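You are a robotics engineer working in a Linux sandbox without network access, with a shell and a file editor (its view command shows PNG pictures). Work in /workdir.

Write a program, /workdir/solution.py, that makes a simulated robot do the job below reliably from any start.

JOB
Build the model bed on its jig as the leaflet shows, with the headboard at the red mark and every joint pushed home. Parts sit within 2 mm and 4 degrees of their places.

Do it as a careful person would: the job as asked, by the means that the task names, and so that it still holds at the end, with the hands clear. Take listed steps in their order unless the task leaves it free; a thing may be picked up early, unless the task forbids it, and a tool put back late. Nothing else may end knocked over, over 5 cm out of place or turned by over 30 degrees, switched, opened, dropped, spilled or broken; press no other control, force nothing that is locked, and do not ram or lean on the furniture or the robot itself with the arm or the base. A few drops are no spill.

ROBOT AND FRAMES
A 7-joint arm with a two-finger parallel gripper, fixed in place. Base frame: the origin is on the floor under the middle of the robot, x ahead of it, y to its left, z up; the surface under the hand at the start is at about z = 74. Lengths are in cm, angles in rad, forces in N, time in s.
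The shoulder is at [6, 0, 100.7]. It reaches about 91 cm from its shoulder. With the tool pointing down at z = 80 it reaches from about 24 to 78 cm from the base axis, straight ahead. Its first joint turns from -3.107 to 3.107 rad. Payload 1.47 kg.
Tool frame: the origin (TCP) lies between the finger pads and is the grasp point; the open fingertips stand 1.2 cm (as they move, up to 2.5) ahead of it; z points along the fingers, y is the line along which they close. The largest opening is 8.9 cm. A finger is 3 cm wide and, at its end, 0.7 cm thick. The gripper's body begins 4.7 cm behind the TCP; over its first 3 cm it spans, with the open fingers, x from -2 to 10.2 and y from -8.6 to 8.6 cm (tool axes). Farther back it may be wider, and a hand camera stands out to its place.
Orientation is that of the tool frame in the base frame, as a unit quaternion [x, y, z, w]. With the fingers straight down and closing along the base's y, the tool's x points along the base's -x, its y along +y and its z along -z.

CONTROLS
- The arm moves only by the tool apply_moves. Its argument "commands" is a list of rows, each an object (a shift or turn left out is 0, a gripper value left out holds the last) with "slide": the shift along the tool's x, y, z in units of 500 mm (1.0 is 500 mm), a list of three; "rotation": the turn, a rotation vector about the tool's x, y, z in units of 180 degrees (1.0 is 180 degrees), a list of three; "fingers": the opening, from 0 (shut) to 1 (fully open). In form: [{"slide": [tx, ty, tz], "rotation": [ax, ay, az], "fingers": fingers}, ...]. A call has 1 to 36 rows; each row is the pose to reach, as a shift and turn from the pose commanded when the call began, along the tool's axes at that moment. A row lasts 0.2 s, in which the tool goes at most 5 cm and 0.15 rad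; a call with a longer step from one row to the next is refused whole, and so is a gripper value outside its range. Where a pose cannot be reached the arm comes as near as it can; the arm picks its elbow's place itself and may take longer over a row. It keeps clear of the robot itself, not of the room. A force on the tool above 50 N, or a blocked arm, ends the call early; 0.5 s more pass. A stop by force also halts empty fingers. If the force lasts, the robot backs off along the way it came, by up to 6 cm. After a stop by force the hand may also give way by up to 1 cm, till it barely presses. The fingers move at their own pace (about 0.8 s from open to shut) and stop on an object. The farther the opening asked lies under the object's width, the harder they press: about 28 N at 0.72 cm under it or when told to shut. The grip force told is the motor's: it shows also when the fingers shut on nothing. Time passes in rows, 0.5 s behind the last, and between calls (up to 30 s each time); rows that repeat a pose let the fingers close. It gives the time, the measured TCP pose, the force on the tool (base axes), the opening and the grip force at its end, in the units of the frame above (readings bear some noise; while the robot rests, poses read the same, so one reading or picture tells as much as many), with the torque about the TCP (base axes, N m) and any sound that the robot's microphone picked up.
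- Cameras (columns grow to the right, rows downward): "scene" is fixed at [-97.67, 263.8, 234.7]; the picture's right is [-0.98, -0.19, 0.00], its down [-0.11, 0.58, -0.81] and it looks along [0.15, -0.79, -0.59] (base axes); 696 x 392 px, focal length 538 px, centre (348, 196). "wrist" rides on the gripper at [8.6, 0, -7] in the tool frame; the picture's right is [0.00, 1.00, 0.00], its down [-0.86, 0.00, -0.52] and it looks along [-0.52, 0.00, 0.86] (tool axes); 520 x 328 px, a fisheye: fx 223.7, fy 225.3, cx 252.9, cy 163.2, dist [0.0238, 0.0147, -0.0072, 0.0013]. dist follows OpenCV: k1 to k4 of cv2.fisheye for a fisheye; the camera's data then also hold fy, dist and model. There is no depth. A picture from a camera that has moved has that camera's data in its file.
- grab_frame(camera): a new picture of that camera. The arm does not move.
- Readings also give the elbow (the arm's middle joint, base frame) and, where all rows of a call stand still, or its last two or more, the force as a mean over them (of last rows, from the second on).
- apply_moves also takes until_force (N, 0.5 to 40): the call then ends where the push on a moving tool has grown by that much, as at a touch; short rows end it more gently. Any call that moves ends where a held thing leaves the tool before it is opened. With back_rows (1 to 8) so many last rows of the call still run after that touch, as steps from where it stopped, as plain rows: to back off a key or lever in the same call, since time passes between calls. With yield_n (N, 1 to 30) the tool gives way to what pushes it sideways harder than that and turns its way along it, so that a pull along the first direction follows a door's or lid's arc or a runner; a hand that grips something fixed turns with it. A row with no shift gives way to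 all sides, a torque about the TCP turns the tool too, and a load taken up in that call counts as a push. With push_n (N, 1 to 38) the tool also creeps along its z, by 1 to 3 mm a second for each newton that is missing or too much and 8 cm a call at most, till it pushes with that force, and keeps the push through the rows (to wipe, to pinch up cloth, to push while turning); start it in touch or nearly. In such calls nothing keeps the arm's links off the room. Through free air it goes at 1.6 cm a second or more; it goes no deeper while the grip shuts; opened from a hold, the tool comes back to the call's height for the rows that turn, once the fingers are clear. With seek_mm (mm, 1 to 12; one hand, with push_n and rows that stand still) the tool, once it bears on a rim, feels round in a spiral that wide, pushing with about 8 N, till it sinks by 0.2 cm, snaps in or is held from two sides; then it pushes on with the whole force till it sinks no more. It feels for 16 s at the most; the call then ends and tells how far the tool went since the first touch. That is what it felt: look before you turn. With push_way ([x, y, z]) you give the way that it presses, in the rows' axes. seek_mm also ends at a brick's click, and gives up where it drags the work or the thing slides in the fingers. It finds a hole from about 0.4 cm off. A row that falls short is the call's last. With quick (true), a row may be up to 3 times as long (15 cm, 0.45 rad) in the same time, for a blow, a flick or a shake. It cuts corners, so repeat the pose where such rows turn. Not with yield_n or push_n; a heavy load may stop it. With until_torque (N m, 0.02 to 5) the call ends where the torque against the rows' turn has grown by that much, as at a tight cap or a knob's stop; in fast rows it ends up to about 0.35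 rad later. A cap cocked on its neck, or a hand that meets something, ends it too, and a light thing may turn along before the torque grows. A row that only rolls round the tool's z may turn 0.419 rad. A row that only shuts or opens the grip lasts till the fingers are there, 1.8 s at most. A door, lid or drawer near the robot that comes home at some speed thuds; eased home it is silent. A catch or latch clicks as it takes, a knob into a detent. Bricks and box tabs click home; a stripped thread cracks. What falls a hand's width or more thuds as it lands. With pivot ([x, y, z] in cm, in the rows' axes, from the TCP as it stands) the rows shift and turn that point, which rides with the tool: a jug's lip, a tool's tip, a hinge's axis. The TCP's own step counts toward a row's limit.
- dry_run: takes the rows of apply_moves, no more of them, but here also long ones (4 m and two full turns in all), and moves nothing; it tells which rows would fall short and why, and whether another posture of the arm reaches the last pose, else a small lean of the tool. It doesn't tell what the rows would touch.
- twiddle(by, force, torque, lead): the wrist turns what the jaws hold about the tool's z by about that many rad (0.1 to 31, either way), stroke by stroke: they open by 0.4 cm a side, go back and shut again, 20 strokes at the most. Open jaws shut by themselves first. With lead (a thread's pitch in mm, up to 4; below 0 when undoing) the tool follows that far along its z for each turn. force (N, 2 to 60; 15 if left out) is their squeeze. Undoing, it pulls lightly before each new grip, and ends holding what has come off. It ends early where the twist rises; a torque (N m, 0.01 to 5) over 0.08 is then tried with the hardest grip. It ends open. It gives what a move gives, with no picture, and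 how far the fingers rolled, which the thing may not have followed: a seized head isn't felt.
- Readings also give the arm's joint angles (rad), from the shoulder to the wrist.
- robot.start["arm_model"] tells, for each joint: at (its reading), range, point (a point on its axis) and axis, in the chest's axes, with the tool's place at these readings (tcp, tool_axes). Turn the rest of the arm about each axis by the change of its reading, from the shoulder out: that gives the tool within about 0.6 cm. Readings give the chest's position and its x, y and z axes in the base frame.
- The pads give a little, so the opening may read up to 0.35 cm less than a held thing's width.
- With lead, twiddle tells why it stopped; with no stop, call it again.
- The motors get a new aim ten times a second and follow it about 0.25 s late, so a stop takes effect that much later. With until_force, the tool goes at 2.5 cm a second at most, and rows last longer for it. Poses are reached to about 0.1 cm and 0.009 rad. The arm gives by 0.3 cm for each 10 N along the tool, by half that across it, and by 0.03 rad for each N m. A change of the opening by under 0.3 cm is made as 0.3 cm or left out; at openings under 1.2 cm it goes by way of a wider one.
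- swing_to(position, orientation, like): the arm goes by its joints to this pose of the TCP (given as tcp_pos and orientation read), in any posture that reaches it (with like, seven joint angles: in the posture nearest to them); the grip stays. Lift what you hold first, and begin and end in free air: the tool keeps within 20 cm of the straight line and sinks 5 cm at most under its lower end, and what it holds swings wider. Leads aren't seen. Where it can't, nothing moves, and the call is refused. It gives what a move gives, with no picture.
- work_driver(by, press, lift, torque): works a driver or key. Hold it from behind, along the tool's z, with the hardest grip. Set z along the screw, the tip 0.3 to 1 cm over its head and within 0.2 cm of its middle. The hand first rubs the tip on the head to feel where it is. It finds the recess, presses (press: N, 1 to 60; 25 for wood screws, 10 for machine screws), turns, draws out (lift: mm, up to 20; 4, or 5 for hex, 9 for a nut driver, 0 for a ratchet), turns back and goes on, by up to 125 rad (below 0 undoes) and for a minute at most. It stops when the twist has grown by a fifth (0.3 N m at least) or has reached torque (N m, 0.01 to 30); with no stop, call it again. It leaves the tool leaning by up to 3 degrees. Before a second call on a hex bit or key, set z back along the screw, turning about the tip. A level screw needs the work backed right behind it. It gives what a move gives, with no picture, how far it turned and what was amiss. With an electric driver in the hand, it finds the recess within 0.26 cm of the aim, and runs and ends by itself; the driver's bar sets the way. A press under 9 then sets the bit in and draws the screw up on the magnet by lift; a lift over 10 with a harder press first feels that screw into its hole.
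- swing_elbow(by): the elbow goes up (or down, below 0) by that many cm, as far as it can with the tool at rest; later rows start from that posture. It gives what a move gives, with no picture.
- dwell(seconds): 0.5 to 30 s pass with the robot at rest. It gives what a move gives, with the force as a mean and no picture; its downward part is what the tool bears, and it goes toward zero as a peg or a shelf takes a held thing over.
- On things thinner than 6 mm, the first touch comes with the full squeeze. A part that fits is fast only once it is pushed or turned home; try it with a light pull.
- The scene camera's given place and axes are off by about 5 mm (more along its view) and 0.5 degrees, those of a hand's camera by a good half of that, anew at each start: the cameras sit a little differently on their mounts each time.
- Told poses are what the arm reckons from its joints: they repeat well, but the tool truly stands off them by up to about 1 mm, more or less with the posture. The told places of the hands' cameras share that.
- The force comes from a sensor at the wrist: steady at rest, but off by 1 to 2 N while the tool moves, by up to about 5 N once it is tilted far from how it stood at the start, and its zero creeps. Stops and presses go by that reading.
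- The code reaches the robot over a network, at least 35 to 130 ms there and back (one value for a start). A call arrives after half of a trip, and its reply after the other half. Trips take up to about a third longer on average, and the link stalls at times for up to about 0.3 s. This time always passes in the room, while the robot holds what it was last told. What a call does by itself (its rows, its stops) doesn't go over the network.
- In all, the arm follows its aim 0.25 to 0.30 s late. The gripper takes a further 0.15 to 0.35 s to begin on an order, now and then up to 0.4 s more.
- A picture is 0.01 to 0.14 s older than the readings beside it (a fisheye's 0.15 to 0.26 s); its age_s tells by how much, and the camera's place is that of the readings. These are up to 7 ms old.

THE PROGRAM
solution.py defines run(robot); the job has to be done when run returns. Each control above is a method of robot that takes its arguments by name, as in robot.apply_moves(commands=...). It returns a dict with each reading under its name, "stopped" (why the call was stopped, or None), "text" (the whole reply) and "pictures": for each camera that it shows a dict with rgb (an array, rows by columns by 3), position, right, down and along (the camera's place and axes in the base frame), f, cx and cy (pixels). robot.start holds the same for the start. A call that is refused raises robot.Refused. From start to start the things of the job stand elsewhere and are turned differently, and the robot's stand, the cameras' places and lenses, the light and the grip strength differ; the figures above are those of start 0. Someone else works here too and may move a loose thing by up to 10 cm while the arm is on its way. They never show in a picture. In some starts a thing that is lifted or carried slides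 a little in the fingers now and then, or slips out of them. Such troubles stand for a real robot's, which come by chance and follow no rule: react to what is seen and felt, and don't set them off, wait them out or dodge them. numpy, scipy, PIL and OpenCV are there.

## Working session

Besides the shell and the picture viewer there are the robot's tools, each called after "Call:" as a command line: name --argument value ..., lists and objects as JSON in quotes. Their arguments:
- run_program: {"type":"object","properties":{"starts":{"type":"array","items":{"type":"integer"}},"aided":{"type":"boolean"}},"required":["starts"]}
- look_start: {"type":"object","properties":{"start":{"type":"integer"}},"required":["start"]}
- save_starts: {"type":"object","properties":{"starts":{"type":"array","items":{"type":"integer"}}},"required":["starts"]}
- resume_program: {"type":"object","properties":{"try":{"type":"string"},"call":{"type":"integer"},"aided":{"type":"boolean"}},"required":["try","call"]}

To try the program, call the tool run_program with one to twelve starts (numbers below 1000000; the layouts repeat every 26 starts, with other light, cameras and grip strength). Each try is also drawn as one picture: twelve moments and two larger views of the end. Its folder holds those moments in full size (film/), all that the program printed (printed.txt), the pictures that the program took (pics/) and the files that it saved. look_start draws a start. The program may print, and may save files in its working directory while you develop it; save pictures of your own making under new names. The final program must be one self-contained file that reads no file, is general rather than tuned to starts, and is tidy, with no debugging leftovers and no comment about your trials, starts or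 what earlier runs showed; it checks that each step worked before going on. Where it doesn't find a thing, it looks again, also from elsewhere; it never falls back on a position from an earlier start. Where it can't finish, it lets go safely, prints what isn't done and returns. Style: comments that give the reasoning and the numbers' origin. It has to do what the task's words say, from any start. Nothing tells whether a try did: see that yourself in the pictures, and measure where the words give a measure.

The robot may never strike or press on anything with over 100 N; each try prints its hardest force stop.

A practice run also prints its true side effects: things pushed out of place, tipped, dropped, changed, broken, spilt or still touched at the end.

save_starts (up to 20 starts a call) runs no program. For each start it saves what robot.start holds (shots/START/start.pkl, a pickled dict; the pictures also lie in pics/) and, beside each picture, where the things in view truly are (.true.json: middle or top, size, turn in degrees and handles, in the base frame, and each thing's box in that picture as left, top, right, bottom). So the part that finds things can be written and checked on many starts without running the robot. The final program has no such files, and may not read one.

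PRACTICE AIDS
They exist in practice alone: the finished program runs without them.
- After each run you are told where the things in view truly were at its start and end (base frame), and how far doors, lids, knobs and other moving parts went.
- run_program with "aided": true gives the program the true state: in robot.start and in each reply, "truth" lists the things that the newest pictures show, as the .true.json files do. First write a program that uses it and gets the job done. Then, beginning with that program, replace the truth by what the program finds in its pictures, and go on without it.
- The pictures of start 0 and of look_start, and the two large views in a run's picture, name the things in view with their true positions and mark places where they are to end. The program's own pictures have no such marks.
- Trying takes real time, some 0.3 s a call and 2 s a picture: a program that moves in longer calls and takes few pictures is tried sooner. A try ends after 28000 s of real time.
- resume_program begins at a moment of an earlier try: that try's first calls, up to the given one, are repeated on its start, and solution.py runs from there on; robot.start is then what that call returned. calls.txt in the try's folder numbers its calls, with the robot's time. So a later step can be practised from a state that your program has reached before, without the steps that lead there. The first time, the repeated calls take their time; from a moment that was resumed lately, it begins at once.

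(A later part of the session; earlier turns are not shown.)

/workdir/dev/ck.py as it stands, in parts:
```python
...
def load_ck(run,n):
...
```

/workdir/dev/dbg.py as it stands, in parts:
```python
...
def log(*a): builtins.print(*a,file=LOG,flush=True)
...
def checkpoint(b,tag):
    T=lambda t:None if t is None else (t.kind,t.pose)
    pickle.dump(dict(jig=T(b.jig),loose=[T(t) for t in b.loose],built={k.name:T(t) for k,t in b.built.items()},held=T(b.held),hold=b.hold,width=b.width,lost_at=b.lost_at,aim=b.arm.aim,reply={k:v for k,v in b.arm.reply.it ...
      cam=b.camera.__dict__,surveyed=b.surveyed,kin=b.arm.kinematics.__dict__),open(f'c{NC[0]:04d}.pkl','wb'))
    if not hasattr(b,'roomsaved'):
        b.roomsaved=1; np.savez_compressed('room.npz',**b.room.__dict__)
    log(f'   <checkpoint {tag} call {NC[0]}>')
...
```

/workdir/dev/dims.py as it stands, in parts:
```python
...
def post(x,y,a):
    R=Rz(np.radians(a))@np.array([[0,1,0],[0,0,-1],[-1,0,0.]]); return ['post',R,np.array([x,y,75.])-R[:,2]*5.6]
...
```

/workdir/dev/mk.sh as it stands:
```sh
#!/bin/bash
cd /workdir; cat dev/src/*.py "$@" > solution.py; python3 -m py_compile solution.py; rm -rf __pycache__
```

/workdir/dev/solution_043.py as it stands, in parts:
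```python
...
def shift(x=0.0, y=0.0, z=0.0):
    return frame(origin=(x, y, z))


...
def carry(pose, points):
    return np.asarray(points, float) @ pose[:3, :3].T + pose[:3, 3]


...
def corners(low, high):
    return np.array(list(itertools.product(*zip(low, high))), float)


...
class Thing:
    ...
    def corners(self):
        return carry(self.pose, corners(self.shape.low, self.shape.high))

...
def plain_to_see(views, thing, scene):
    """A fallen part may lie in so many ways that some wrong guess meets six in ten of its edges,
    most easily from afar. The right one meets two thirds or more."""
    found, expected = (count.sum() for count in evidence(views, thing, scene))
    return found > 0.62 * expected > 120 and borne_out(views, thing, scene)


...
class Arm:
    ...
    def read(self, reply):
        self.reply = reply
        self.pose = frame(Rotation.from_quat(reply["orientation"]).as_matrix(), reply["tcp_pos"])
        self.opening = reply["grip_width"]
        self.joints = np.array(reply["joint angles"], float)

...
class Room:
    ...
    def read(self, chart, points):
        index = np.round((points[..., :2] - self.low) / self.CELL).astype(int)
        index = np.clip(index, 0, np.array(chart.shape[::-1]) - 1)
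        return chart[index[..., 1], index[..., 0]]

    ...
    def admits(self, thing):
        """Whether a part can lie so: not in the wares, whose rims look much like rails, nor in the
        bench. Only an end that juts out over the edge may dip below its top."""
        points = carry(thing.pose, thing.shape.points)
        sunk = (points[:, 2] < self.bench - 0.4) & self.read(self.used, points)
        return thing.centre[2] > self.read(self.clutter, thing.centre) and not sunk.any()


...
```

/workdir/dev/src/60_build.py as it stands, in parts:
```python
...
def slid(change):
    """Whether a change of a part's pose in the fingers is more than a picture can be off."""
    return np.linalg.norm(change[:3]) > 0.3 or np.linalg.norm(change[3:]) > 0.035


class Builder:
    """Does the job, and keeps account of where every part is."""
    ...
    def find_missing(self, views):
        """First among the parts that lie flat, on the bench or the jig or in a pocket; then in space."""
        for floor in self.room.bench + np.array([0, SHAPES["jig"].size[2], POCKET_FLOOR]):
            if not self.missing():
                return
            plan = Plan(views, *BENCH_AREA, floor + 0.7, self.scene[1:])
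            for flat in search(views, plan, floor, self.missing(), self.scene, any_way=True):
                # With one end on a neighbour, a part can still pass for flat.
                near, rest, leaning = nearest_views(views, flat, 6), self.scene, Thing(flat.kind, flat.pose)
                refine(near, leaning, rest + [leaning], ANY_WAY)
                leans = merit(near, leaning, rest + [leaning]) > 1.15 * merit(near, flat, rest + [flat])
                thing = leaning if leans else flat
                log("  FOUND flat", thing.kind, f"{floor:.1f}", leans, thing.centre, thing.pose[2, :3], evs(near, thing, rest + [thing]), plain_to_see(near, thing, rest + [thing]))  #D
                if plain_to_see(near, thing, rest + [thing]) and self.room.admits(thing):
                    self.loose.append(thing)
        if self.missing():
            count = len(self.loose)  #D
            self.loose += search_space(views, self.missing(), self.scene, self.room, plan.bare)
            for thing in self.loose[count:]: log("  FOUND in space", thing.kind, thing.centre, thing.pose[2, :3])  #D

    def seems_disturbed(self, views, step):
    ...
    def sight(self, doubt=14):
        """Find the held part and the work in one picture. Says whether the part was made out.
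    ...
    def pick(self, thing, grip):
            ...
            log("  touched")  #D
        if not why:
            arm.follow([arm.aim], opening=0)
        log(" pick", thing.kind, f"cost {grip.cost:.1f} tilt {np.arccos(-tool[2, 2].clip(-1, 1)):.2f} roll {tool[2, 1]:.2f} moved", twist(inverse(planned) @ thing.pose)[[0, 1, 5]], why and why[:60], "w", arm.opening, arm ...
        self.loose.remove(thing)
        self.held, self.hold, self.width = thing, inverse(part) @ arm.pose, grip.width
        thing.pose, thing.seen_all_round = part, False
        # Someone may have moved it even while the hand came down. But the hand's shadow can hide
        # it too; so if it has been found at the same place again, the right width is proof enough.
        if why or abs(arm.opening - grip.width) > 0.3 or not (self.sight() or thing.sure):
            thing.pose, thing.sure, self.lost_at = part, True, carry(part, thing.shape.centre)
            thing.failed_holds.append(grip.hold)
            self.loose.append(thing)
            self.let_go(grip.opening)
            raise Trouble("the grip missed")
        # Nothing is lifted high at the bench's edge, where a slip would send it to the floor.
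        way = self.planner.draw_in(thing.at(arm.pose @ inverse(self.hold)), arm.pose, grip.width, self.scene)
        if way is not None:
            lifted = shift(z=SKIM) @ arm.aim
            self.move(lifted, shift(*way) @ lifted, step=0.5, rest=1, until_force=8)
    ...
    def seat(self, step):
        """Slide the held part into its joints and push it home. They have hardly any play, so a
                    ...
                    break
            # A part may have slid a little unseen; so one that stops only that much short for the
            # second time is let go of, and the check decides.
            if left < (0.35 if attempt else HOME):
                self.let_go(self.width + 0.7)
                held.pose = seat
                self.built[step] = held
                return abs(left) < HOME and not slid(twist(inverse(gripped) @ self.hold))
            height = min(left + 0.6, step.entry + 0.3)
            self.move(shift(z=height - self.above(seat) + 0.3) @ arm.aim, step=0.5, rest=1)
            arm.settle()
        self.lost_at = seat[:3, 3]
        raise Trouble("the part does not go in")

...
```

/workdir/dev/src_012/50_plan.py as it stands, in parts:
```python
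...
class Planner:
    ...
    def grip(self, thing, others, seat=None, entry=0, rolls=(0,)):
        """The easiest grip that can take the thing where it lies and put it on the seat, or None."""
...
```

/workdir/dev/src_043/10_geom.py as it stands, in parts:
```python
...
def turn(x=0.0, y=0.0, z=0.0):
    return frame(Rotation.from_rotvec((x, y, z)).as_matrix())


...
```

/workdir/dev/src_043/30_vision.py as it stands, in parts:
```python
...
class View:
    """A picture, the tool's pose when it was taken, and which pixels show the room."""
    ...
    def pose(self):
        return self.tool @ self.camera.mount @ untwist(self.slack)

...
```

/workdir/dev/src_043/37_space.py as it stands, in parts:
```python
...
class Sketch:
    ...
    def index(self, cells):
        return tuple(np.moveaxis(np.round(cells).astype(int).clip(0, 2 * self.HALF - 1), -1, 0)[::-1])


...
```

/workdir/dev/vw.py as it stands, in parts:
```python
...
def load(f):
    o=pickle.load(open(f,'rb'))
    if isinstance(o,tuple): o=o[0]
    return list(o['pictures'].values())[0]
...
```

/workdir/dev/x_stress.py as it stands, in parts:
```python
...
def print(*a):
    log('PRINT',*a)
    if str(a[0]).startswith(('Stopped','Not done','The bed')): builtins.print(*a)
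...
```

```bash
cd /workdir && cat > solution.py <<'E'
def run(robot):
    print(robot.start['text'].split('joint angles')[0].replace('\n',' | '))
E
python3 - <<'E'
import glob,re
n=0
for f in sorted(glob.glob('/workdir/runs/0[34][0-9]_*/log.txt')):
    if f.split('/')[3][:3] not in ('030','031','039','040','041','042','044'): continue
    L=[l.rstrip() for l in open(f) if not l.startswith('   [v') and not l.startswith('   <')]
    for i,l in enumerate(L):
        n+=l.startswith(' pick')
        if 'SLID' in l:
            prev=L[i-2]
            print(f.split('/')[3],'AT PICK' if prev.startswith(' pick') else 'retry' if 'lower' in prev else 'later',[m for m in L[:i] if m.startswith(' pick')][-1][6:34],L[i-1][6:],'|',L[i+1][-16:],'|',L[i+2][:60])
print(n,'picks')
E
```

```text
030_start54 later post cost 0.1 tilt 0.00 roll  [-0.065  0.471  0.013] gain 30.2 False | ev 146/191 20/22 |   align 2 [ 0.028 -0.053 -0.029 -0.001 -0.004 -0.001]
030_start56 later slat cost 0.1 tilt 0.00 roll  [0.002 0.369 0.018] gain 21.3 True | 1] ev 63/69 5/10 |   align 1 [-0.02   0.038 -0.005 -0.002  0.003  0.001]
031_start80 later leg cost 0.1 tilt 0.00 roll   [ 0.009  0.363 -0.011] gain 17.0 False |  ev 75/114 24/30 |   align 2 [ 0.007  0.049 -0.006  0.     0.003  0.001]
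031_start80 later post cost 0.1 tilt 0.00 roll  [-0.103  1.277  0.01 ] gain 41.9 False | ev 148/193 21/22 |   align 2 [ 0.015  0.046  0.003  0.004 -0.002 -0.006]
031_start85 later slat cost 2.2 tilt 0.30 roll  [-0.307  0.069 -0.047] gain 21.3 True | 35] ev 59/64 1/5 |   align 2 [ 0.034  0.012  0.064 -0.004 -0.003  0.001]
031_start88 later leg cost 0.1 tilt 0.00 roll   [-0.016  0.801  0.021] gain 28.0 True |  ev 84/116 24/33 |   align 2 [-0.03  -0.019 -0.007  0.    -0.001  0.001]
031_start88 later leg cost 0.2 tilt 0.00 roll   [-0.056  0.416 -0.004] gain 27.0 False |  ev 81/114 29/32 |   align 1 [-0.049 -0.025 -0.004 -0.     0.002 -0.002]
031_start88 later slat cost 2.1 tilt 0.30 roll  [ 0.282  0.034 -0.072] gain 23.0 False | ] ev 60/68 10/10 |   align 1 [-0.013 -0.002  0.01  -0.001  0.004 -0.   ]
031_start88 later post cost 3.7 tilt 0.60 roll  [-1.54   1.555  0.639] gain 23.2 False |  ev 69/152 10/20 |  TROUBLE the part has slid in the fingers
031_start88 later post cost 0.1 tilt 0.00 roll  [-0.23   0.834  0.022] gain 22.6 True | ev 155/194 16/22 |   align 2 [ 0.052  0.025 -0.007  0.004 -0.001  0.002]
031_start91 later beam cost 2.3 tilt 0.27 roll  [-1.399  0.784  0.013] gain 15.3 False | 34] ev 34/49 4/4 |   align 1 [-0.002 -0.02  -0.033 -0.003  0.003 -0.001]
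031_start91 later cap cost 1.2 tilt 0.30 roll   [ 0.388  0.352 -0.002] gain 16.3 True | 28] ev 59/69 0/0 |   align 2 [ 0.009  0.04   0.094 -0.002  0.004 -0.003]
031_start93 later post cost 5.8 tilt 0.00 roll  [-0.002  0.499  0.003] gain 67.5 False | ev 150/206 23/27 |  TROUBLE the part has slid in the fingers
031_start93 later dark plank cost 2.8 tilt 0.1  [ 0.023  0.021 -0.061] gain 22.4 False | 67] ev 52/54 6/6 |  TROUBLE the part has slid in the fingers
031_start95 later leg cost 0.1 tilt 0.00 roll   [-0.021  2.408 -0.112] gain 47.4 False |  ev 82/127 17/34 |   align 2 [-0.005  0.037 -0.007  0.004  0.002  0.002]
031_start95 later cherry plank cost 0.5 tilt 0  [-0.23   0.831 -0.13 ] gain 37.0 False | 9] ev 63/87 5/12 |   align 1 [ 0.015 -0.024  0.02   0.002  0.004  0.002]
031_start95 retry cherry plank cost 0.5 tilt 0  [-0.021  0.44  -0.045] gain 24.8 False | 27] ev 72/93 5/8 |   align 2 [ 0.048  0.059  0.045 -0.001  0.001 -0.004]
031_start96 AT PICK post cost 3.7 tilt 0.60 roll  [-1.119  1.511 -0.116] gain 20.0 False |  ev 65/150 10/25 |   SWING [ 46.04 -16.93  77.09] [ 43.783 -10.601  85.954] [-0
039_start105 later leg cost 0.1 tilt 0.00 roll   [0.001 0.324 0.002] gain 28.2 False |  ev 81/112 27/31 |   align 1 [ 0.036  0.034  0.052 -0.    -0.004  0.001]
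039_start105 later leg cost 0.1 tilt 0.00 roll   [-0.048  0.208 -0.005] gain 17.3 False |  ev 78/112 24/31 |   align 1 [-0.009 -0.012  0.003 -0.001  0.001 -0.002]
039_start108 later post cost 0.1 tilt 0.00 roll  [-0.094  0.344  0.012] gain 22.0 False | ev 139/191 21/22 |   align 1 [ 0.054  0.042  0.037  0.006 -0.007  0.001]
039_start108 later cap cost 0.4 tilt 0.00 roll   [0.007 0.331 0.043] gain 39.2 False | 1] ev 76/85 8/12 |   align 2 [ 0.01  -0.023  0.04  -0.004  0.001 -0.001]
039_start109 later slat cost 3.1 tilt 0.45 roll  [ 0.069  0.452 -0.031] gain 29.8 False | 2] ev 69/72 5/10 |  TROUBLE the part has slid in the fingers
039_start114 later leg cost 0.2 tilt 0.00 roll   [-0.099  0.316 -0.003] gain 24.2 True |  ev 75/112 27/31 |   align 2 [ 0.01  -0.052  0.069  0.001 -0.     0.   ]
039_start114 later slat cost 2.1 tilt 0.30 roll  [ 0.516  0.115 -0.148] gain 30.5 False | ] ev 62/70 10/10 |   align 2 [-0.018 -0.044  0.08  -0.007  0.002 -0.002]
039_start114 retry slat cost 2.1 tilt 0.30 roll  [-0.165  0.263 -0.093] gain 39.4 False | 3] ev 61/71 6/10 |   align 2 [-0.047 -0.06   0.063 -0.001 -0.001  0.003]
039_start97 later leg cost 0.1 tilt 0.00 roll   [-0.066  0.389  0.05 ] gain 15.9 True |  ev 74/112 20/32 |   align 1 [ 0.024  0.027 -0.083  0.003 -0.002 -0.   ]
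039_start97 later post cost 3.7 tilt 0.60 roll  [0.009 0.182 0.037] gain 14.0 True |  ev 74/102 18/23 |  TROUBLE the part has slid in the fingers
039_start97 later post cost 0.1 tilt 0.00 roll  [-0.134  0.321  0.014] gain 20.3 False | ev 135/193 17/21 |   align 1 [-0.001  0.053 -0.016  0.     0.006 -0.006]
040_start119 later leg cost 0.1 tilt 0.00 roll   [ 0.013  0.424 -0.002] gain 30.4 False |  ev 76/114 27/30 |   align 1 [-0.045  0.026 -0.032  0.007  0.001 -0.002]
040_start120 later leg cost 0.1 tilt 0.00 roll   [-0.06   0.24   0.001] gain 26.1 False |  ev 78/112 26/31 |   align 1 [-0.053 -0.033  0.029 -0.002  0.    -0.001]
040_start121 later leg cost 0.1 tilt 0.00 roll   [0.014 1.997 0.008] gain 53.9 False |  ev 88/124 27/34 |   align 2 [ 0.089 -0.085 -0.033  0.002  0.002  0.003]
040_start122 later leg cost 3.7 tilt 0.60 roll   [ 0.49   0.224 -0.46 ] gain 16.2 False |  ev 48/118 14/43 |   lower stopped in row 4:  [ 0.012 -0.116  0.086 -0.003 -0.0
040_start134 later leg cost 0.1 tilt 0.00 roll   [0.018 0.345 0.002] gain 29.1 False |  ev 75/112 29/31 |   align 2 [-0.033 -0.046 -0.008  0.004  0.007  0.004]
040_start97 later leg cost 5.8 tilt 0.00 roll   [-0.09   0.232 -0.031] gain 18.3 False | ] ev 36/53 22/27 |   lower stopped in row 5:  [ 0.088 -0.013  0.008  0.003 -0.0
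040_start97 AT PICK post cost 3.7 tilt 0.60 roll  [-0.351  0.931 -0.108] gain 26.1 False |  ev 80/146 12/24 |   DROP post stopped in row 17: the held thing left the tool;
041_start135 later leg cost 0.4 tilt 0.15 roll   [-0.054  0.447 -0.048] gain 30.9 False |  ev 87/114 27/31 |   align 2 [0.047 0.06  0.046 0.006 0.001 0.005]
041_start135 later slat cost 3.1 tilt 0.45 roll  [ 0.322  0.243 -0.078] gain 30.2 False | 95] ev 68/68 5/5 |  TROUBLE the part has slid in the fingers
041_start137 later leg cost 0.1 tilt 0.00 roll   [-0.421  2.83   0.118] gain 56.4 False |  ev 82/124 25/36 |   align 2 [-0.002  0.04   0.005 -0.004  0.002 -0.003]
041_start140 later post cost 3.7 tilt 0.60 roll  [-0.247  0.259  0.016] gain 25.0 False |  ev 77/110 19/23 |  TROUBLE the part has slid in the fingers
042_start141 later leg cost 0.1 tilt 0.00 roll   [-0.134  1.998 -0.016] gain 50.1 False |  ev 85/123 24/35 |   align 1 [ 0.03   0.039  0.066  0.003 -0.003  0.   ]
042_start142 later slat cost 3.9 tilt 0.75 roll  [ 0.308  0.476 -0.127] gain 44.8 False | 4] ev 74/76 6/10 |  TROUBLE the part has slid in the fingers
042_start142 later post cost 3.7 tilt 0.60 roll  [-2.13   1.614 -0.003] gain 43.7 False | ] ev 64/96 22/25 |  TROUBLE the part has slid in the fingers
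042_start142 later post cost 0.2 tilt 0.00 roll  [0.085 1.878 0.051] gain 64.0 False | ev 147/199 21/23 |   align 2 [ 0.036 -0.032  0.032 -0.    -0.002  0.005]
042_start144 later leg cost 0.1 tilt 0.00 roll   [0.005 0.275 0.001] gain 17.6 False |  ev 72/112 27/32 |   align 1 [-0.049  0.009 -0.07  -0.001 -0.003  0.004]
042_start144 later post cost 3.6 tilt 0.75 roll  [-0.262  0.417 -0.001] gain 22.6 True | ev 120/160 14/15 |  TROUBLE the part has slid in the fingers
042_start144 later post cost 0.1 tilt 0.00 roll  [-0.076  1.363  0.008] gain 40.0 False | ev 133/193 18/22 |   align 2 [ 0.032  0.027  0.042  0.    -0.002 -0.001]
042_start145 later side rail cost 0.4 tilt 0.00  [-0.043 -0.038 -0.06 ] gain 21.5 True | ] ev 79/99 13/23 |   align 2 [-0.044  0.014 -0.016 -0.006  0.006 -0.001]
042_start156 later cap cost 0.2 tilt 0.00 roll   [0.058 0.572 0.006] gain 33.5 False | 8] ev 69/76 8/12 |   align 1 [-0.002 -0.008 -0.069  0.002  0.004 -0.003]
042_start160 later slat cost 4.1 tilt 0.75 roll  [ 0.42   0.361 -0.071] gain 18.2 False | 28] ev 73/76 7/9 |  TROUBLE the part has slid in the fingers
1909 picks
```

Call:
resume_program --try "043_start21" --call 320

```text
start 21: the program ran to its end; ended at 548 s after 0 calls; force stops 0; side effects: bed plank3 is still touched; picture: runs/046_start21/film.png
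truly, at the start (base frame, cm): model leg middle [48.0, 23.9, 76.8], turned 60.0 degrees; model leg middle [42.5, 36.0, 76.8], turned 120.0 degrees; model leg middle [48.6, -18.8, 76.8], turned -11.0 degrees; model leg middle [42.2, -31.3, 76.8], turned -54.0 degrees; long side rail middle [41.9, 6.9, 75.3], turned 92.0 degrees; long side rail middle [48.4, 5.9, 75.3], turned -87.0 degrees; foot rail middle [63.7, -10.5, 75.3], turned 6.0 degrees; notched head rail middle [70.6, 25.7, 75.3], turned -176.0 degrees; centre beam middle [64.2, -15.4, 74.7], turned 0.0 degrees; model slat middle [66.8, -20.5, 74.5], turned -3.0 degrees; model slat middle [67.1, -25.8, 74.5], turned 3.0 degrees; model slat middle [65.8, -30.5, 74.5], turned -1.0 degrees; model slat middle [62.1, -35.1, 74.5], turned 3.0 degrees; model slat middle [71.0, 49.2, 74.5], turned -178.0 degrees; forked post middle [48.9, 41.8, 75.0], turned 2.0 degrees; forked post middle [42.7, -21.4, 75.0], turned -3.0 degrees
truly, at the end (base frame, cm): model leg middle [55.3, 19.0, 77.8], turned 0.0 degrees; model leg middle [55.3, -4.0, 77.8], turned 90.0 degrees; model leg middle [72.3, -4.0, 77.8], turned 0.0 degrees; model leg middle [72.2, 19.0, 77.8], turned 90.0 degrees; long side rail middle [72.3, 7.5, 79.3], turned 90.0 degrees; long side rail middle [55.3, 7.5, 79.3], turned -90.0 degrees; foot rail middle [63.9, -4.0, 79.3], turned 0.0 degrees; notched head rail middle [63.7, 19.0, 79.3], turned -180.0 degrees; centre beam middle [63.8, 7.5, 79.3], turned 90.0 degrees; model slat middle [63.8, -0.1, 80.5], turned 0.0 degrees; model slat middle [63.8, 3.7, 80.5], turned 0.0 degrees; model slat middle [63.8, 7.4, 80.5], turned 0.0 degrees; model slat middle [63.8, 11.3, 80.5], turned 0.0 degrees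; model slat middle [63.7, 15.0, 80.5], turned 180.0 degrees; forked post middle [69.4, 19.0, 83.8], turned -90.0 degrees; forked post middle [58.2, 19.0, 83.8], turned 90.0 degrees
clock: 547.8 | tcp_pos: [63.91, 19.08, 91.53] | orientation: [0.997, -0.001, 0.082, -0.006] | contact_force: [2.0, 0.3, 0.1] | torque: [0.0, -0.31, 0.0] | grip_width: 1.21 | finger_force: 24.9 |
```

Call:
resume_program --try "043_start21" --call 321

```text
start 21: the program ran to its end; ended at 564 s after 0 calls; force stops 0; side effects: bed plank3 is still touched; picture: runs/047_start21/film.png
truly, at the start (base frame, cm): model leg middle [48.0, 23.9, 76.8], turned 60.0 degrees; model leg middle [42.5, 36.0, 76.8], turned 120.0 degrees; model leg middle [48.6, -18.8, 76.8], turned -11.0 degrees; model leg middle [42.2, -31.3, 76.8], turned -54.0 degrees; long side rail middle [41.9, 6.9, 75.3], turned 92.0 degrees; long side rail middle [48.4, 5.9, 75.3], turned -87.0 degrees; foot rail middle [63.7, -10.5, 75.3], turned 6.0 degrees; notched head rail middle [70.6, 25.7, 75.3], turned -176.0 degrees; centre beam middle [64.2, -15.4, 74.7], turned 0.0 degrees; model slat middle [66.8, -20.5, 74.5], turned -3.0 degrees; model slat middle [67.1, -25.8, 74.5], turned 3.0 degrees; model slat middle [65.8, -30.5, 74.5], turned -1.0 degrees; model slat middle [62.1, -35.1, 74.5], turned 3.0 degrees; model slat middle [71.0, 49.2, 74.5], turned -178.0 degrees; forked post middle [48.9, 41.8, 75.0], turned 2.0 degrees; forked post middle [42.7, -21.4, 75.0], turned -3.0 degrees
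truly, at the end (base frame, cm): model leg middle [55.3, 19.0, 77.8], turned 0.0 degrees; model leg middle [55.3, -4.0, 77.8], turned 90.0 degrees; model leg middle [72.3, -4.0, 77.8], turned 0.0 degrees; model leg middle [72.3, 19.0, 77.8], turned 90.0 degrees; long side rail middle [72.3, 7.5, 79.3], turned 90.0 degrees; long side rail middle [55.3, 7.5, 79.3], turned -90.0 degrees; foot rail middle [63.8, -4.0, 79.3], turned 0.0 degrees; notched head rail middle [63.7, 19.0, 79.3], turned -180.0 degrees; centre beam middle [63.8, 7.5, 79.3], turned 90.0 degrees; model slat middle [63.8, -0.1, 80.5], turned 0.0 degrees; model slat middle [63.8, 3.7, 80.5], turned 0.0 degrees; model slat middle [63.8, 7.5, 80.5], turned 0.0 degrees; model slat middle [63.8, 11.3, 80.5], turned 0.0 degrees; model slat middle [63.7, 15.1, 80.5], turned 180.0 degrees; forked post middle [69.8, 19.1, 83.9], turned -91.0 degrees; forked post middle [58.6, 19.2, 83.8], turned 90.0 degrees
clock: 564.4 | tcp_pos: [64.95, 19.36, 91.27] | orientation: [0.997, -0.014, 0.077, -0.004] | contact_force: [-0.6, 0.4, 7.0] | mean force: [3.07, -0.06, 7.7] | torque: [-0.03, 0.23, 0.01] | grip_width: 1.21 | finger_force: 24.6 |
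```

```bash
cd /workdir
sync; cat > dev/t_ease.py <<'E'
import glob,re,collections,sys,numpy as np
C=collections.defaultdict(collections.Counter); runs=sys.argv[1].split(',')
for f in sorted(glob.glob('/workdir/runs/0*_*/log.txt')):
    if f.split('/')[3][:3] not in runs: continue
    L=[l.rstrip() for l in open(f) if not l.startswith('   [v')]
    cur=None; S=[]
    for l in L:
        if l.startswith(' pick'): kind=l[6:l.index(' cost')]; cur=None
        if 'checkpoint hover' in l:
            if cur is None: cur=[kind,[]]; S.append(cur)
            cur[1].append([])
        elif cur and (l.startswith('  lower') or l.startswith('  EASE')): cur[1][-1].append(l)
        elif l.startswith(' TROUBLE') or l.startswith('  measure'): cur=None
    for kind,att in S:
        kind=kind.split()[-1] if 'plank' in kind else kind; c=C[kind]; c['n']+=1
        c['wiggle']+=any('wiggle' in l for l in att[0]); c['seek']+=any('feel_round' in l for l in att[0]); c['retry']+=len(att)>1
        if kind in sys.argv[2:] and len(att[0])>1:
            print(f.split('/')[3],kind,len(att))
            for a in att:
                for l in a:
                    if 'lower' in l: print('     ',re.sub(r'\s+',' ',l[l.index('['):])[:100])
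                    else: print('    ',l.split()[1])
                print('     --')
for k,c in C.items(): print(k,dict(c))
E
python3 dev/t_ease.py 030,031,039,040,041,042,044 plank | tail -150
```

```text
031_start95 plank 2
      [-0.028 0.012 1.172 -0. 0. 0.002] [-0.9 0.4 -0.7]
     wiggle
      [-0.021 -0.144 0.714 -0.006 0.006 0.003] [-1. 0.2 1.3]
     wiggle
      [-0.049 -0.174 0.718 -0.006 0.008 0.003] [-1.5 0.2 1.5]
     feel_round
      [ 0.212 -0.047 0.542 -0.006 0.011 0.005] [0.2 0.3 1.9]
     --
      [ 0.008 0.069 0.047 -0.001 0.001 -0.004] [-0.4 0.2 1.1]
     --
040_start121 plank 2
      [-0.004 0. 0.161 -0.004 -0.007 0.002] [-1. -0.6 0.6]
     wiggle
      [-0.12 -0.069 0.172 -0.004 -0.005 0.002] [-1.1 -0.4 0.9]
     feel_round
      [ 0.115 -0.067 0.164 0.001 0.003 0.016] [-0.2 -1.4 1.1]
     --
      [ 0.021 -0.059 -0.006 -0.007 0.006 -0.001] [-0.3 0.2 0.4]
     --
040_start97 plank 2
      [-0.057 -0.109 0.334 -0.004 0.011 0.001] [-0.5 -0.7 1. ]
     wiggle
      [-0.097 -0.061 0.304 -0.008 0.011 0.001] [ 0.3 -0.4 1.5]
     feel_round
      [-0.023 -0.008 0.197 -0.006 0.013 0.003] [ 0.5 -0.2 1.2]
     --
      [-0.069 -0.064 0.206 0.004 0.006 -0.005] [ 0. -0.8 0.8]
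     wiggle
      [-0.055 -0.083 0.179 0.002 0.008 -0.003] [ 0.5 -0.4 1.2]
     feel_round
      [ 0.017 -0.076 0.042 -0.004 0.004 0.001] [ 0.5 -0.6 1.7]
     --
042_start142 plank 1
      [-0.07 -0.025 0.294 0.004 0. -0.005] [-0.1 0. 1.5]
     wiggle
      [-0.08 -0.033 0.293 -0.002 0. -0.005] [0.2 0.5 1.8]
     feel_round
      [ 0.121 0.07 0.134 -0.008 0.01 -0.001] [1. 0.2 2.1]
     --
042_start157 plank 1
      [-0.022 -0.068 0.152 0.001 -0.002 0. ] [0.2 0.6 0.7]
     wiggle
      [-0.09 -0.158 0.134 0.001 0.004 0. ] [0. 0.9 1. ]
     --
leg {'n': 299, 'wiggle': 233, 'seek': 98, 'retry': 2}
side rail {'n': 149, 'wiggle': 4, 'seek': 4, 'retry': 0}
foot rail {'n': 73, 'wiggle': 36, 'seek': 14, 'retry': 0}
head rail {'n': 73, 'wiggle': 29, 'seek': 3, 'retry': 0}
beam {'n': 74, 'wiggle': 5, 'seek': 0, 'retry': 0}
slat {'n': 366, 'wiggle': 39, 'seek': 7, 'retry': 1}
post {'n': 146, 'wiggle': 55, 'seek': 2, 'retry': 1}
plank {'n': 216, 'wiggle': 5, 'seek': 4, 'retry': 3}
cap {'n': 72, 'wiggle': 2, 'seek': 1, 'retry': 1}
```

```bash
cd /workdir && grep -n "lost_at" dev/src/*.py dev/*.py | cut -c1-170; cat dev/t_drops.py; cat dev/t_fc.py | head -40; cat dev/x_stress.py
```

```text
dev/src/60_build.py:35:        self.lost_at = None                 # a place where something is amiss and has to be looked into
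dev/src/60_build.py:134:        place = self.lost_at
dev/src/60_build.py:144:        self.lost_at = None
dev/src/60_build.py:287:            self.lost_at = fallen.centre
dev/src/60_build.py:381:                        other.sure, self.lost_at = True, other.centre
dev/src/60_build.py:420:            thing.pose, thing.sure, self.lost_at = part, True, carry(part, thing.shape.centre)
dev/src/60_build.py:453:        self.lost_at = thing.centre
dev/src/60_build.py:462:            self.lost_at = place[:3, 3]
dev/src/60_build.py:467:            self.lost_at = place[:3, 3]
dev/src/60_build.py:492:                self.lost_at, self.searches = self.jig.centre, self.searches + 1
dev/src/60_build.py:519:            if self.lost_at is not None:
dev/src/60_build.py:521:        self.lost_at = things[0].centre
dev/src/60_build.py:564:        self.lost_at = seat[:3, 3]
dev/src/60_build.py:575:                self.lost_at = thing.centre
dev/src/60_build.py:591:                elif self.lost_at is not None:
dev/ck.py:10:    b.width=c.get('width'); b.lost_at=c.get('lost_at')
dev/dbg.py:13:    pickle.dump(dict(jig=T(b.jig),loose=[T(t) for t in b.loose],built={k.name:T(t) for k,t in b.built.items()},held=T(b.held),hold=b.hold,width=b.width,lost
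dev/mkres.py:13:    b.width=c.get('width'); b.lost_at=c.get('lost_at')
dev/sol_020.py:1165:        self.lost_at = None                 # where a part was last seen that has to be looked for
dev/sol_020.py:1265:        place = self.lost_at
dev/sol_020.py:1277:        self.lost_at = None
dev/sol_020.py:1369:            self.lost_at, self.held = carry(self.arm.pose @ inverse(self.hold), self.held.shape.centre), None
dev/sol_020.py:1462:        self.lost_at = thing.centre
dev/sol_020.py:1486:            thing.pose, self.lost_at = part, thing.centre
dev/sol_020.py:1516:            self.lost_at = place[:3, 3]
dev/sol_020.py:1521:            self.lost_at = place[:3, 3]
dev/sol_020.py:1545:                self.lost_at = self.jig.centre
dev/sol_020.py:1567:            if self.lost_at is not None:
dev/sol_020.py:1617:                self.lost_at = thing.centre if self.missing() else None
dev/sol_020.py:1630:                elif self.lost_at is not None:
dev/sol_020.py:1681:    pickle.dump(dict(jig=T(b.jig),loose=[T(t) for t in b.loose],built={k.name:T(t) for k,t in b.built.items()},held=T(b.held),hold=b.hold,width=b.widt
dev/solution_043.py:1464:        self.lost_at = None                 # a place where something is amiss and has to be looked into
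dev/solution_043.py:1558:        place = self.lost_at
dev/solution_043.py:1567:        self.lost_at = None
dev/solution_043.py:1697:            self.lost_at = fallen.centre
dev/solution_043.py:1784:                        other.sure, self.lost_at = True, other.centre
dev/solution_043.py:1820:            thing.pose, thing.sure, self.lost_at = part, True, carry(part, thing.shape.centre)
dev/solution_043.py:1851:        self.lost_at = thing.centre
dev/solution_043.py:1860:            self.lost_at = place[:3, 3]
dev/solution_043.py:1865:            self.lost_at = place[:3, 3]
dev/solution_043.py:1890:                self.lost_at, self.searches = self.jig.centre, self.searches + 1
dev/solution_043.py:1917:            if self.lost_at is not None:
dev/solution_043.py:1919:        self.lost_at = things[0].centre
dev/solution_043.py:1960:        self.lost_at = seat[:3, 3]
dev/solution_043.py:1970:                self.lost_at = thing.centre
dev/solution_043.py:1985:                elif self.lost_at is not None:
dev/state.py:8:    b.width=c.get('width'); b.lost_at=c.get('lost_at')
dev/t_fetch.py:8:    b.pick,b.set_down,b.drag=pick,set_down,drag; b.lost_at=None
dev/t_fetch.py:14:            b.lost_at=None
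dev/t_fetch.py:20:        if len(c['built'])==i and c['held'] is None and c['lost_at'] is None: return load_ck(run,int(f[-8:-4]))
exec(open('/workdir/dev/ck.py').read())
import re
for d in sorted(sum((glob.glob(f'/workdir/runs/{r}_*') for r in sys.argv[1:]),[])):
    L=open(d+'/log.txt').read().splitlines(); run=os.path.basename(d)
    for i,l in enumerate(L):
        if not l.startswith('  DROP'): continue
        kind=l[7:].split(' stopped')[0].split(' None')[0]
        pos=np.array(re.findall(r'\[([^\]]*)\]',l)[-1].split(),float)
        ck=lambda rng:[int(m.group(1)) for q in rng if (m:=re.search(r'checkpoint step call (\d+)',q))]
        a=load_ck(run,ck(L[:i])[-1]); nx=ck(L[i:]); m=load_ck(run,nx[0]); z=load_ck(run,nx[1]) if len(nx)>1 else m
        same=lambda A,B:[t for t in A if t.kind==kind and not any(o.kind==kind and np.linalg.norm(o.centre-t.centre)<.3 for o in B)]
        src=same(a.loose,m.loose); new=same(z.loose,m.loose)
        edge=a.jig.centre[0]-24.5
        s=f'{run:14}{kind:13} from {src[0].centre[:2].round(0) if src else None} edge {src[0].centre[0]-edge if src else 0:4.0f} hand {pos.round(0)}'
        if new and src: s+=f' lands {new[0].centre.round(0)} shift {(new[0].centre-src[0].centre)[:2].round(0)} up {new[0].pose[2,:3].round(1)}'
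        print(s)
# replay a find: t_fc.py RUN CALL FIRST LAST
exec(open('/workdir/dev/t_fetch.py').read().split("if __name__")[0])
run=sys.argv[1]; b=load_ck(run,int(sys.argv[2])); d='/workdir/runs/'+run; V=[]
for n in range(int(sys.argv[3]),int(sys.argv[4])+1):
    im,tool,mount,op,T=pickle.load(open(f'{d}/v{n:03d}.pkl','rb')); V.append(View(b.camera,im,tool,op))
log=lambda *a:print(*a) if 'FOUND' in str(a[0]) else None
t0=time.time(); b.find_missing(V); print(b.missing(),time.time()-t0)
print(attempt(b,STEPS[len(b.built)]))

# dev only: lets go of the part early in some carries, to exercise the recovery
import zlib
_travel=Builder.travel; FORCED=collections.Counter(); PLAN={}
def travel(s,goal,opening=None):
    if 'rng' not in PLAN: PLAN['rng']=np.random.default_rng(SEED+zlib.crc32(s.robot.start['pictures']['wrist']['rgb'].tobytes()))
    rng=PLAN['rng']; n=len(s.built)
    if s.held and n>=FIRST and FORCED[n]<2 and rng.random()<CHANCE.get(s.held.kind,CHANCE[None])*0.3**FORCED[n]:
        FORCED[n]+=1; PLAN['drop']=(int(rng.integers(2,8)),(s.width+1.5)/FULL_OPENING)
    _travel(s,goal,opening)
Builder.travel=travel
def _getattr(s,n):
    def f(**k):
        NC[0]+=1
        if n=='apply_moves' and 'drop' in PLAN:
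            row,w=PLAN.pop('drop'); rows=[dict(r) for r in k['commands'][:row+3]]; rows+=rows[-1:]*(row+3-len(rows))
            rows=[dict(r,fingers=w) if i>=row else r for i,r in enumerate(rows)]
            r=s.r.apply_moves(commands=rows); r['stopped']='forced drop'; log('  FORCED row',row,'of',len(k['commands'])); return r
        r=getattr(s.r,n)(**k)
        if n=='grab_frame' and r.get('truth'): pickle.dump(r['truth'],open(f't{NS[0]+1:03d}.pkl','wb'))
        return r
    return f
Counted.__getattr__=_getattr
import builtins
def print(*a):
    log('PRINT',*a)
    if str(a[0]).startswith(('Stopped','Not done','The bed')): builtins.print(*a)
SEED=3; FIRST=0; CHANCE={None:0.55,"side rail":0.8,"leg":0.1,"slat":0.12,"post":0.15}
```

```bash
cd /workdir && python3 - <<'E'
import re
def sub(f,a,b,n=1):
    s=open(f).read(); assert s.count(a)==n,(f,a,s.count(a)); open(f,'w').write(s.replace(a,b))
B='dev/src/60_build.py'
sub(B,"        self.lost_at = None                 # a place where something is amiss and has to be looked into\n",
      "        self.amiss = []                     # places that have to be looked into, the newest last\n")
sub(B,"        place = self.lost_at\n","        place = self.amiss[-1]\n")
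sub(B,"        self.lost_at = None\n","        self.amiss = [other for other in self.amiss if np.hypot(*(other - place)[:2]) > 5]\n")
sub(B,"self.lost_at = fallen.centre","self.amiss.append(fallen.centre)")
sub(B,"                        other.sure, self.lost_at = True, other.centre\n","                        other.sure = True\n                        self.amiss.append(other.centre)\n")
sub(B,"            thing.pose, thing.sure, self.lost_at = part, True, carry(part, thing.shape.centre)\n","            thing.pose, thing.sure = part, True\n            self.amiss.append(thing.centre)\n")
sub(B,"self.lost_at = thing.centre","self.amiss.append(thing.centre)",2)
sub(B,"self.lost_at = place[:3, 3]","self.amiss.append(place[:3, 3])",2)
sub(B,"                self.lost_at, self.searches = self.jig.centre, self.searches + 1\n","                self.amiss.append(self.jig.centre)\n                self.searches += 1\n")
sub(B,"if self.lost_at is not None:","if self.amiss:",2)
sub(B,"self.lost_at = things[0].centre","self.amiss.append(things[0].centre)")
sub(B,"        self.lost_at = seat[:3, 3]\n","")
sub(B,"            height = min(left + 0.6, step.entry + 0.3)\n",
      "            # Pushing on a part that does not go in may have shifted those that it should fit into.\n"
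      "            self.amiss.append(seat[:3, 3])\n"
      "            height = min(left + 0.6, step.entry + 0.3)\n")
sub(B,"""        # it too; so if it has been found at the same place again, the right width is proof enough.
        if why or abs(arm.opening - grip.width) > 0.3 or not (self.sight() or thing.sure):
""","""        # it too; so if it has been found at the same place again, the right width is proof enough.
        # Not yet lifted, it cannot have slid.
        if why or abs(arm.opening - grip.width) > 0.3 or not (self.sight(doubt=np.inf) or thing.sure):
""")
sub(B,"""                if plain_to_see(near, thing, rest + [thing]) and self.room.admits(thing):
                    self.loose.append(thing)
""","""                if plain_to_see(near, thing, rest + [thing]) and self.room.admits(thing):
                    # Nothing to lean on is under 0.8 cm high; a tilt of half that is the fit's error.
                    if np.ptp((thing.corners() - flat.corners())[:, 2]) < 0.4:
                        x, y, z = thing.centre - flat.centre
                        thing.pose = shift(x, y, max(z, 0)) @ flat.pose
                    self.loose.append(thing)
""")
sub('dev/dbg.py','lost_at=b.lost_at','lost_at=b.amiss[-1] if b.amiss else None')
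for f in ('dev/ck.py','dev/mkres.py'): sub(f,"b.lost_at=c.get('lost_at')","b.amiss=[] if c.get('lost_at') is None else [c['lost_at']]")
sub('dev/t_fetch.py','b.lost_at=None','b.amiss=[]',2)
E
dev/final.sh; python3 dev/lint.py; awk 'length>120' solution.py; diff dev/solution_043.py solution.py; grep -n "v[0-9]* call" runs/044_start161/log.txt | awk -F'call ' '{n=$2+0; if(n>257&&n<292) print}'
```

```text
unused top {'run'}
unused def run
unused attrs set()
1464c1464
<         self.lost_at = None                 # a place where something is amiss and has to be looked into
---
>         self.amiss = []                     # places that have to be looked into, the newest last
1558c1558
<         place = self.lost_at
---
>         place = self.amiss[-1]
1567c1567
<         self.lost_at = None
---
>         self.amiss = [other for other in self.amiss if np.hypot(*(other - place)[:2]) > 5]
1607a1608,1611
>                     # Nothing to lean on is under 0.8 cm high; a tilt of half that is the fit's error.
>                     if np.ptp((thing.corners() - flat.corners())[:, 2]) < 0.4:
>                         x, y, z = thing.centre - flat.centre
>                         thing.pose = shift(x, y, max(z, 0)) @ flat.pose
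1697c1701
<             self.lost_at = fallen.centre
---
>             self.amiss.append(fallen.centre)
1784c1788,1789
<                         other.sure, self.lost_at = True, other.centre
---
>                         other.sure = True
>                         self.amiss.append(other.centre)
1819,1820c1824,1827
<         if why or abs(arm.opening - grip.width) > 0.3 or not (self.sight() or thing.sure):
<             thing.pose, thing.sure, self.lost_at = part, True, carry(part, thing.shape.centre)
---
>         # Not yet lifted, it cannot have slid.
>         if why or abs(arm.opening - grip.width) > 0.3 or not (self.sight(doubt=np.inf) or thing.sure):
>             thing.pose, thing.sure = part, True
>             self.amiss.append(thing.centre)
1851c1858
<         self.lost_at = thing.centre
---
>         self.amiss.append(thing.centre)
1860c1867
<             self.lost_at = place[:3, 3]
---
>             self.amiss.append(place[:3, 3])
1865c1872
<             self.lost_at = place[:3, 3]
---
>             self.amiss.append(place[:3, 3])
1890c1897,1898
<                 self.lost_at, self.searches = self.jig.centre, self.searches + 1
---
>                 self.amiss.append(self.jig.centre)
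>                 self.searches += 1
1917c1925
<             if self.lost_at is not None:
---
>             if self.amiss:
1919c1927
<         self.lost_at = things[0].centre
---
>         self.amiss.append(things[0].centre)
1956a1965,1966
>             # Pushing on a part that does not go in may have shifted those that it should fit into.
>             self.amiss.append(seat[:3, 3])
1960d1969
<         self.lost_at = seat[:3, 3]
1970c1979
<                 self.lost_at = thing.centre
---
>                 self.amiss.append(thing.centre)
1985c1994
<                 elif self.lost_at is not None:
---
>                 elif self.amiss:
256:   [v62 call 265]
257:   [v63 call 267]
258:   [v64 call 269]
259:   [v65 call 271]
260:   [v66 call 273]
265:   [v67 call 281]
266:   [v68 call 283]
267:   [v69 call 285]
268:   [v70 call 287]
269:   [v71 call 289]
274:   [v72 call 291]
```

```bash
cd /workdir && python3 - <<'E'
exec(open('/workdir/dev/ck.py').read())
for a in (62,67):
    b=load_ck('044_start161',257); b.loose=[t for t in b.loose if t.kind!='slat']; V=[]
    for n in range(a,a+5):
        im,tool,mount,op,T=pickle.load(open(f'/workdir/runs/044_start161/v{n:03d}.pkl','rb')); V.append(View(b.camera,im,tool,op))
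    b.find_missing(V); t=b.loose[-1]; print('->',t.kind,t.centre,t.pose[2,:3])
E
cat > dev/x_miss.py <<'E'

# dev only: misaligns the first try of some insertions, to exercise the recovery
import zlib
_align=Builder.align; MISSED=collections.Counter(); PLAN={}
def align(s,pose):
    if 'rng' not in PLAN: PLAN['rng']=np.random.default_rng(zlib.crc32(s.robot.start['pictures']['wrist']['rgb'].tobytes()))
    rng=PLAN['rng']; n=len(s.built); MISSED[n]+=1
    if MISSED[n]==1 and rng.random()<(0.7 if n>=16 else 0.25 if n>=14 or 4<=n<9 else 0):
        e=rng.choice([-1,1])*rng.uniform(.2,.6),rng.normal()*.1,rng.normal()*.015
        log('  FORCED miss',s.held.kind,np.array(e)); pose=pose@shift(e[0],e[1])@turn(z=e[2])
    _align(s,pose)
Builder.align=align
E
dev/mk.sh dev/dbg.py dev/x_miss.py; cp -r dev/src dev/src_048; sync
```

```text
  FOUND flat slat 73.8 True [ 76.462 -30.962  74.268] [0.    0.109 0.994] ev 654/834 50/61 True
-> slat [ 76.462 -30.962  74.277] [0. 0. 1.]
  FOUND flat slat 73.8 True [ 72.247 -28.187  74.308] [-0.001 -0.064  0.998] ev 626/817 46/57 True
-> slat [ 72.247 -28.187  74.308] [-0. -0.  1.]
```

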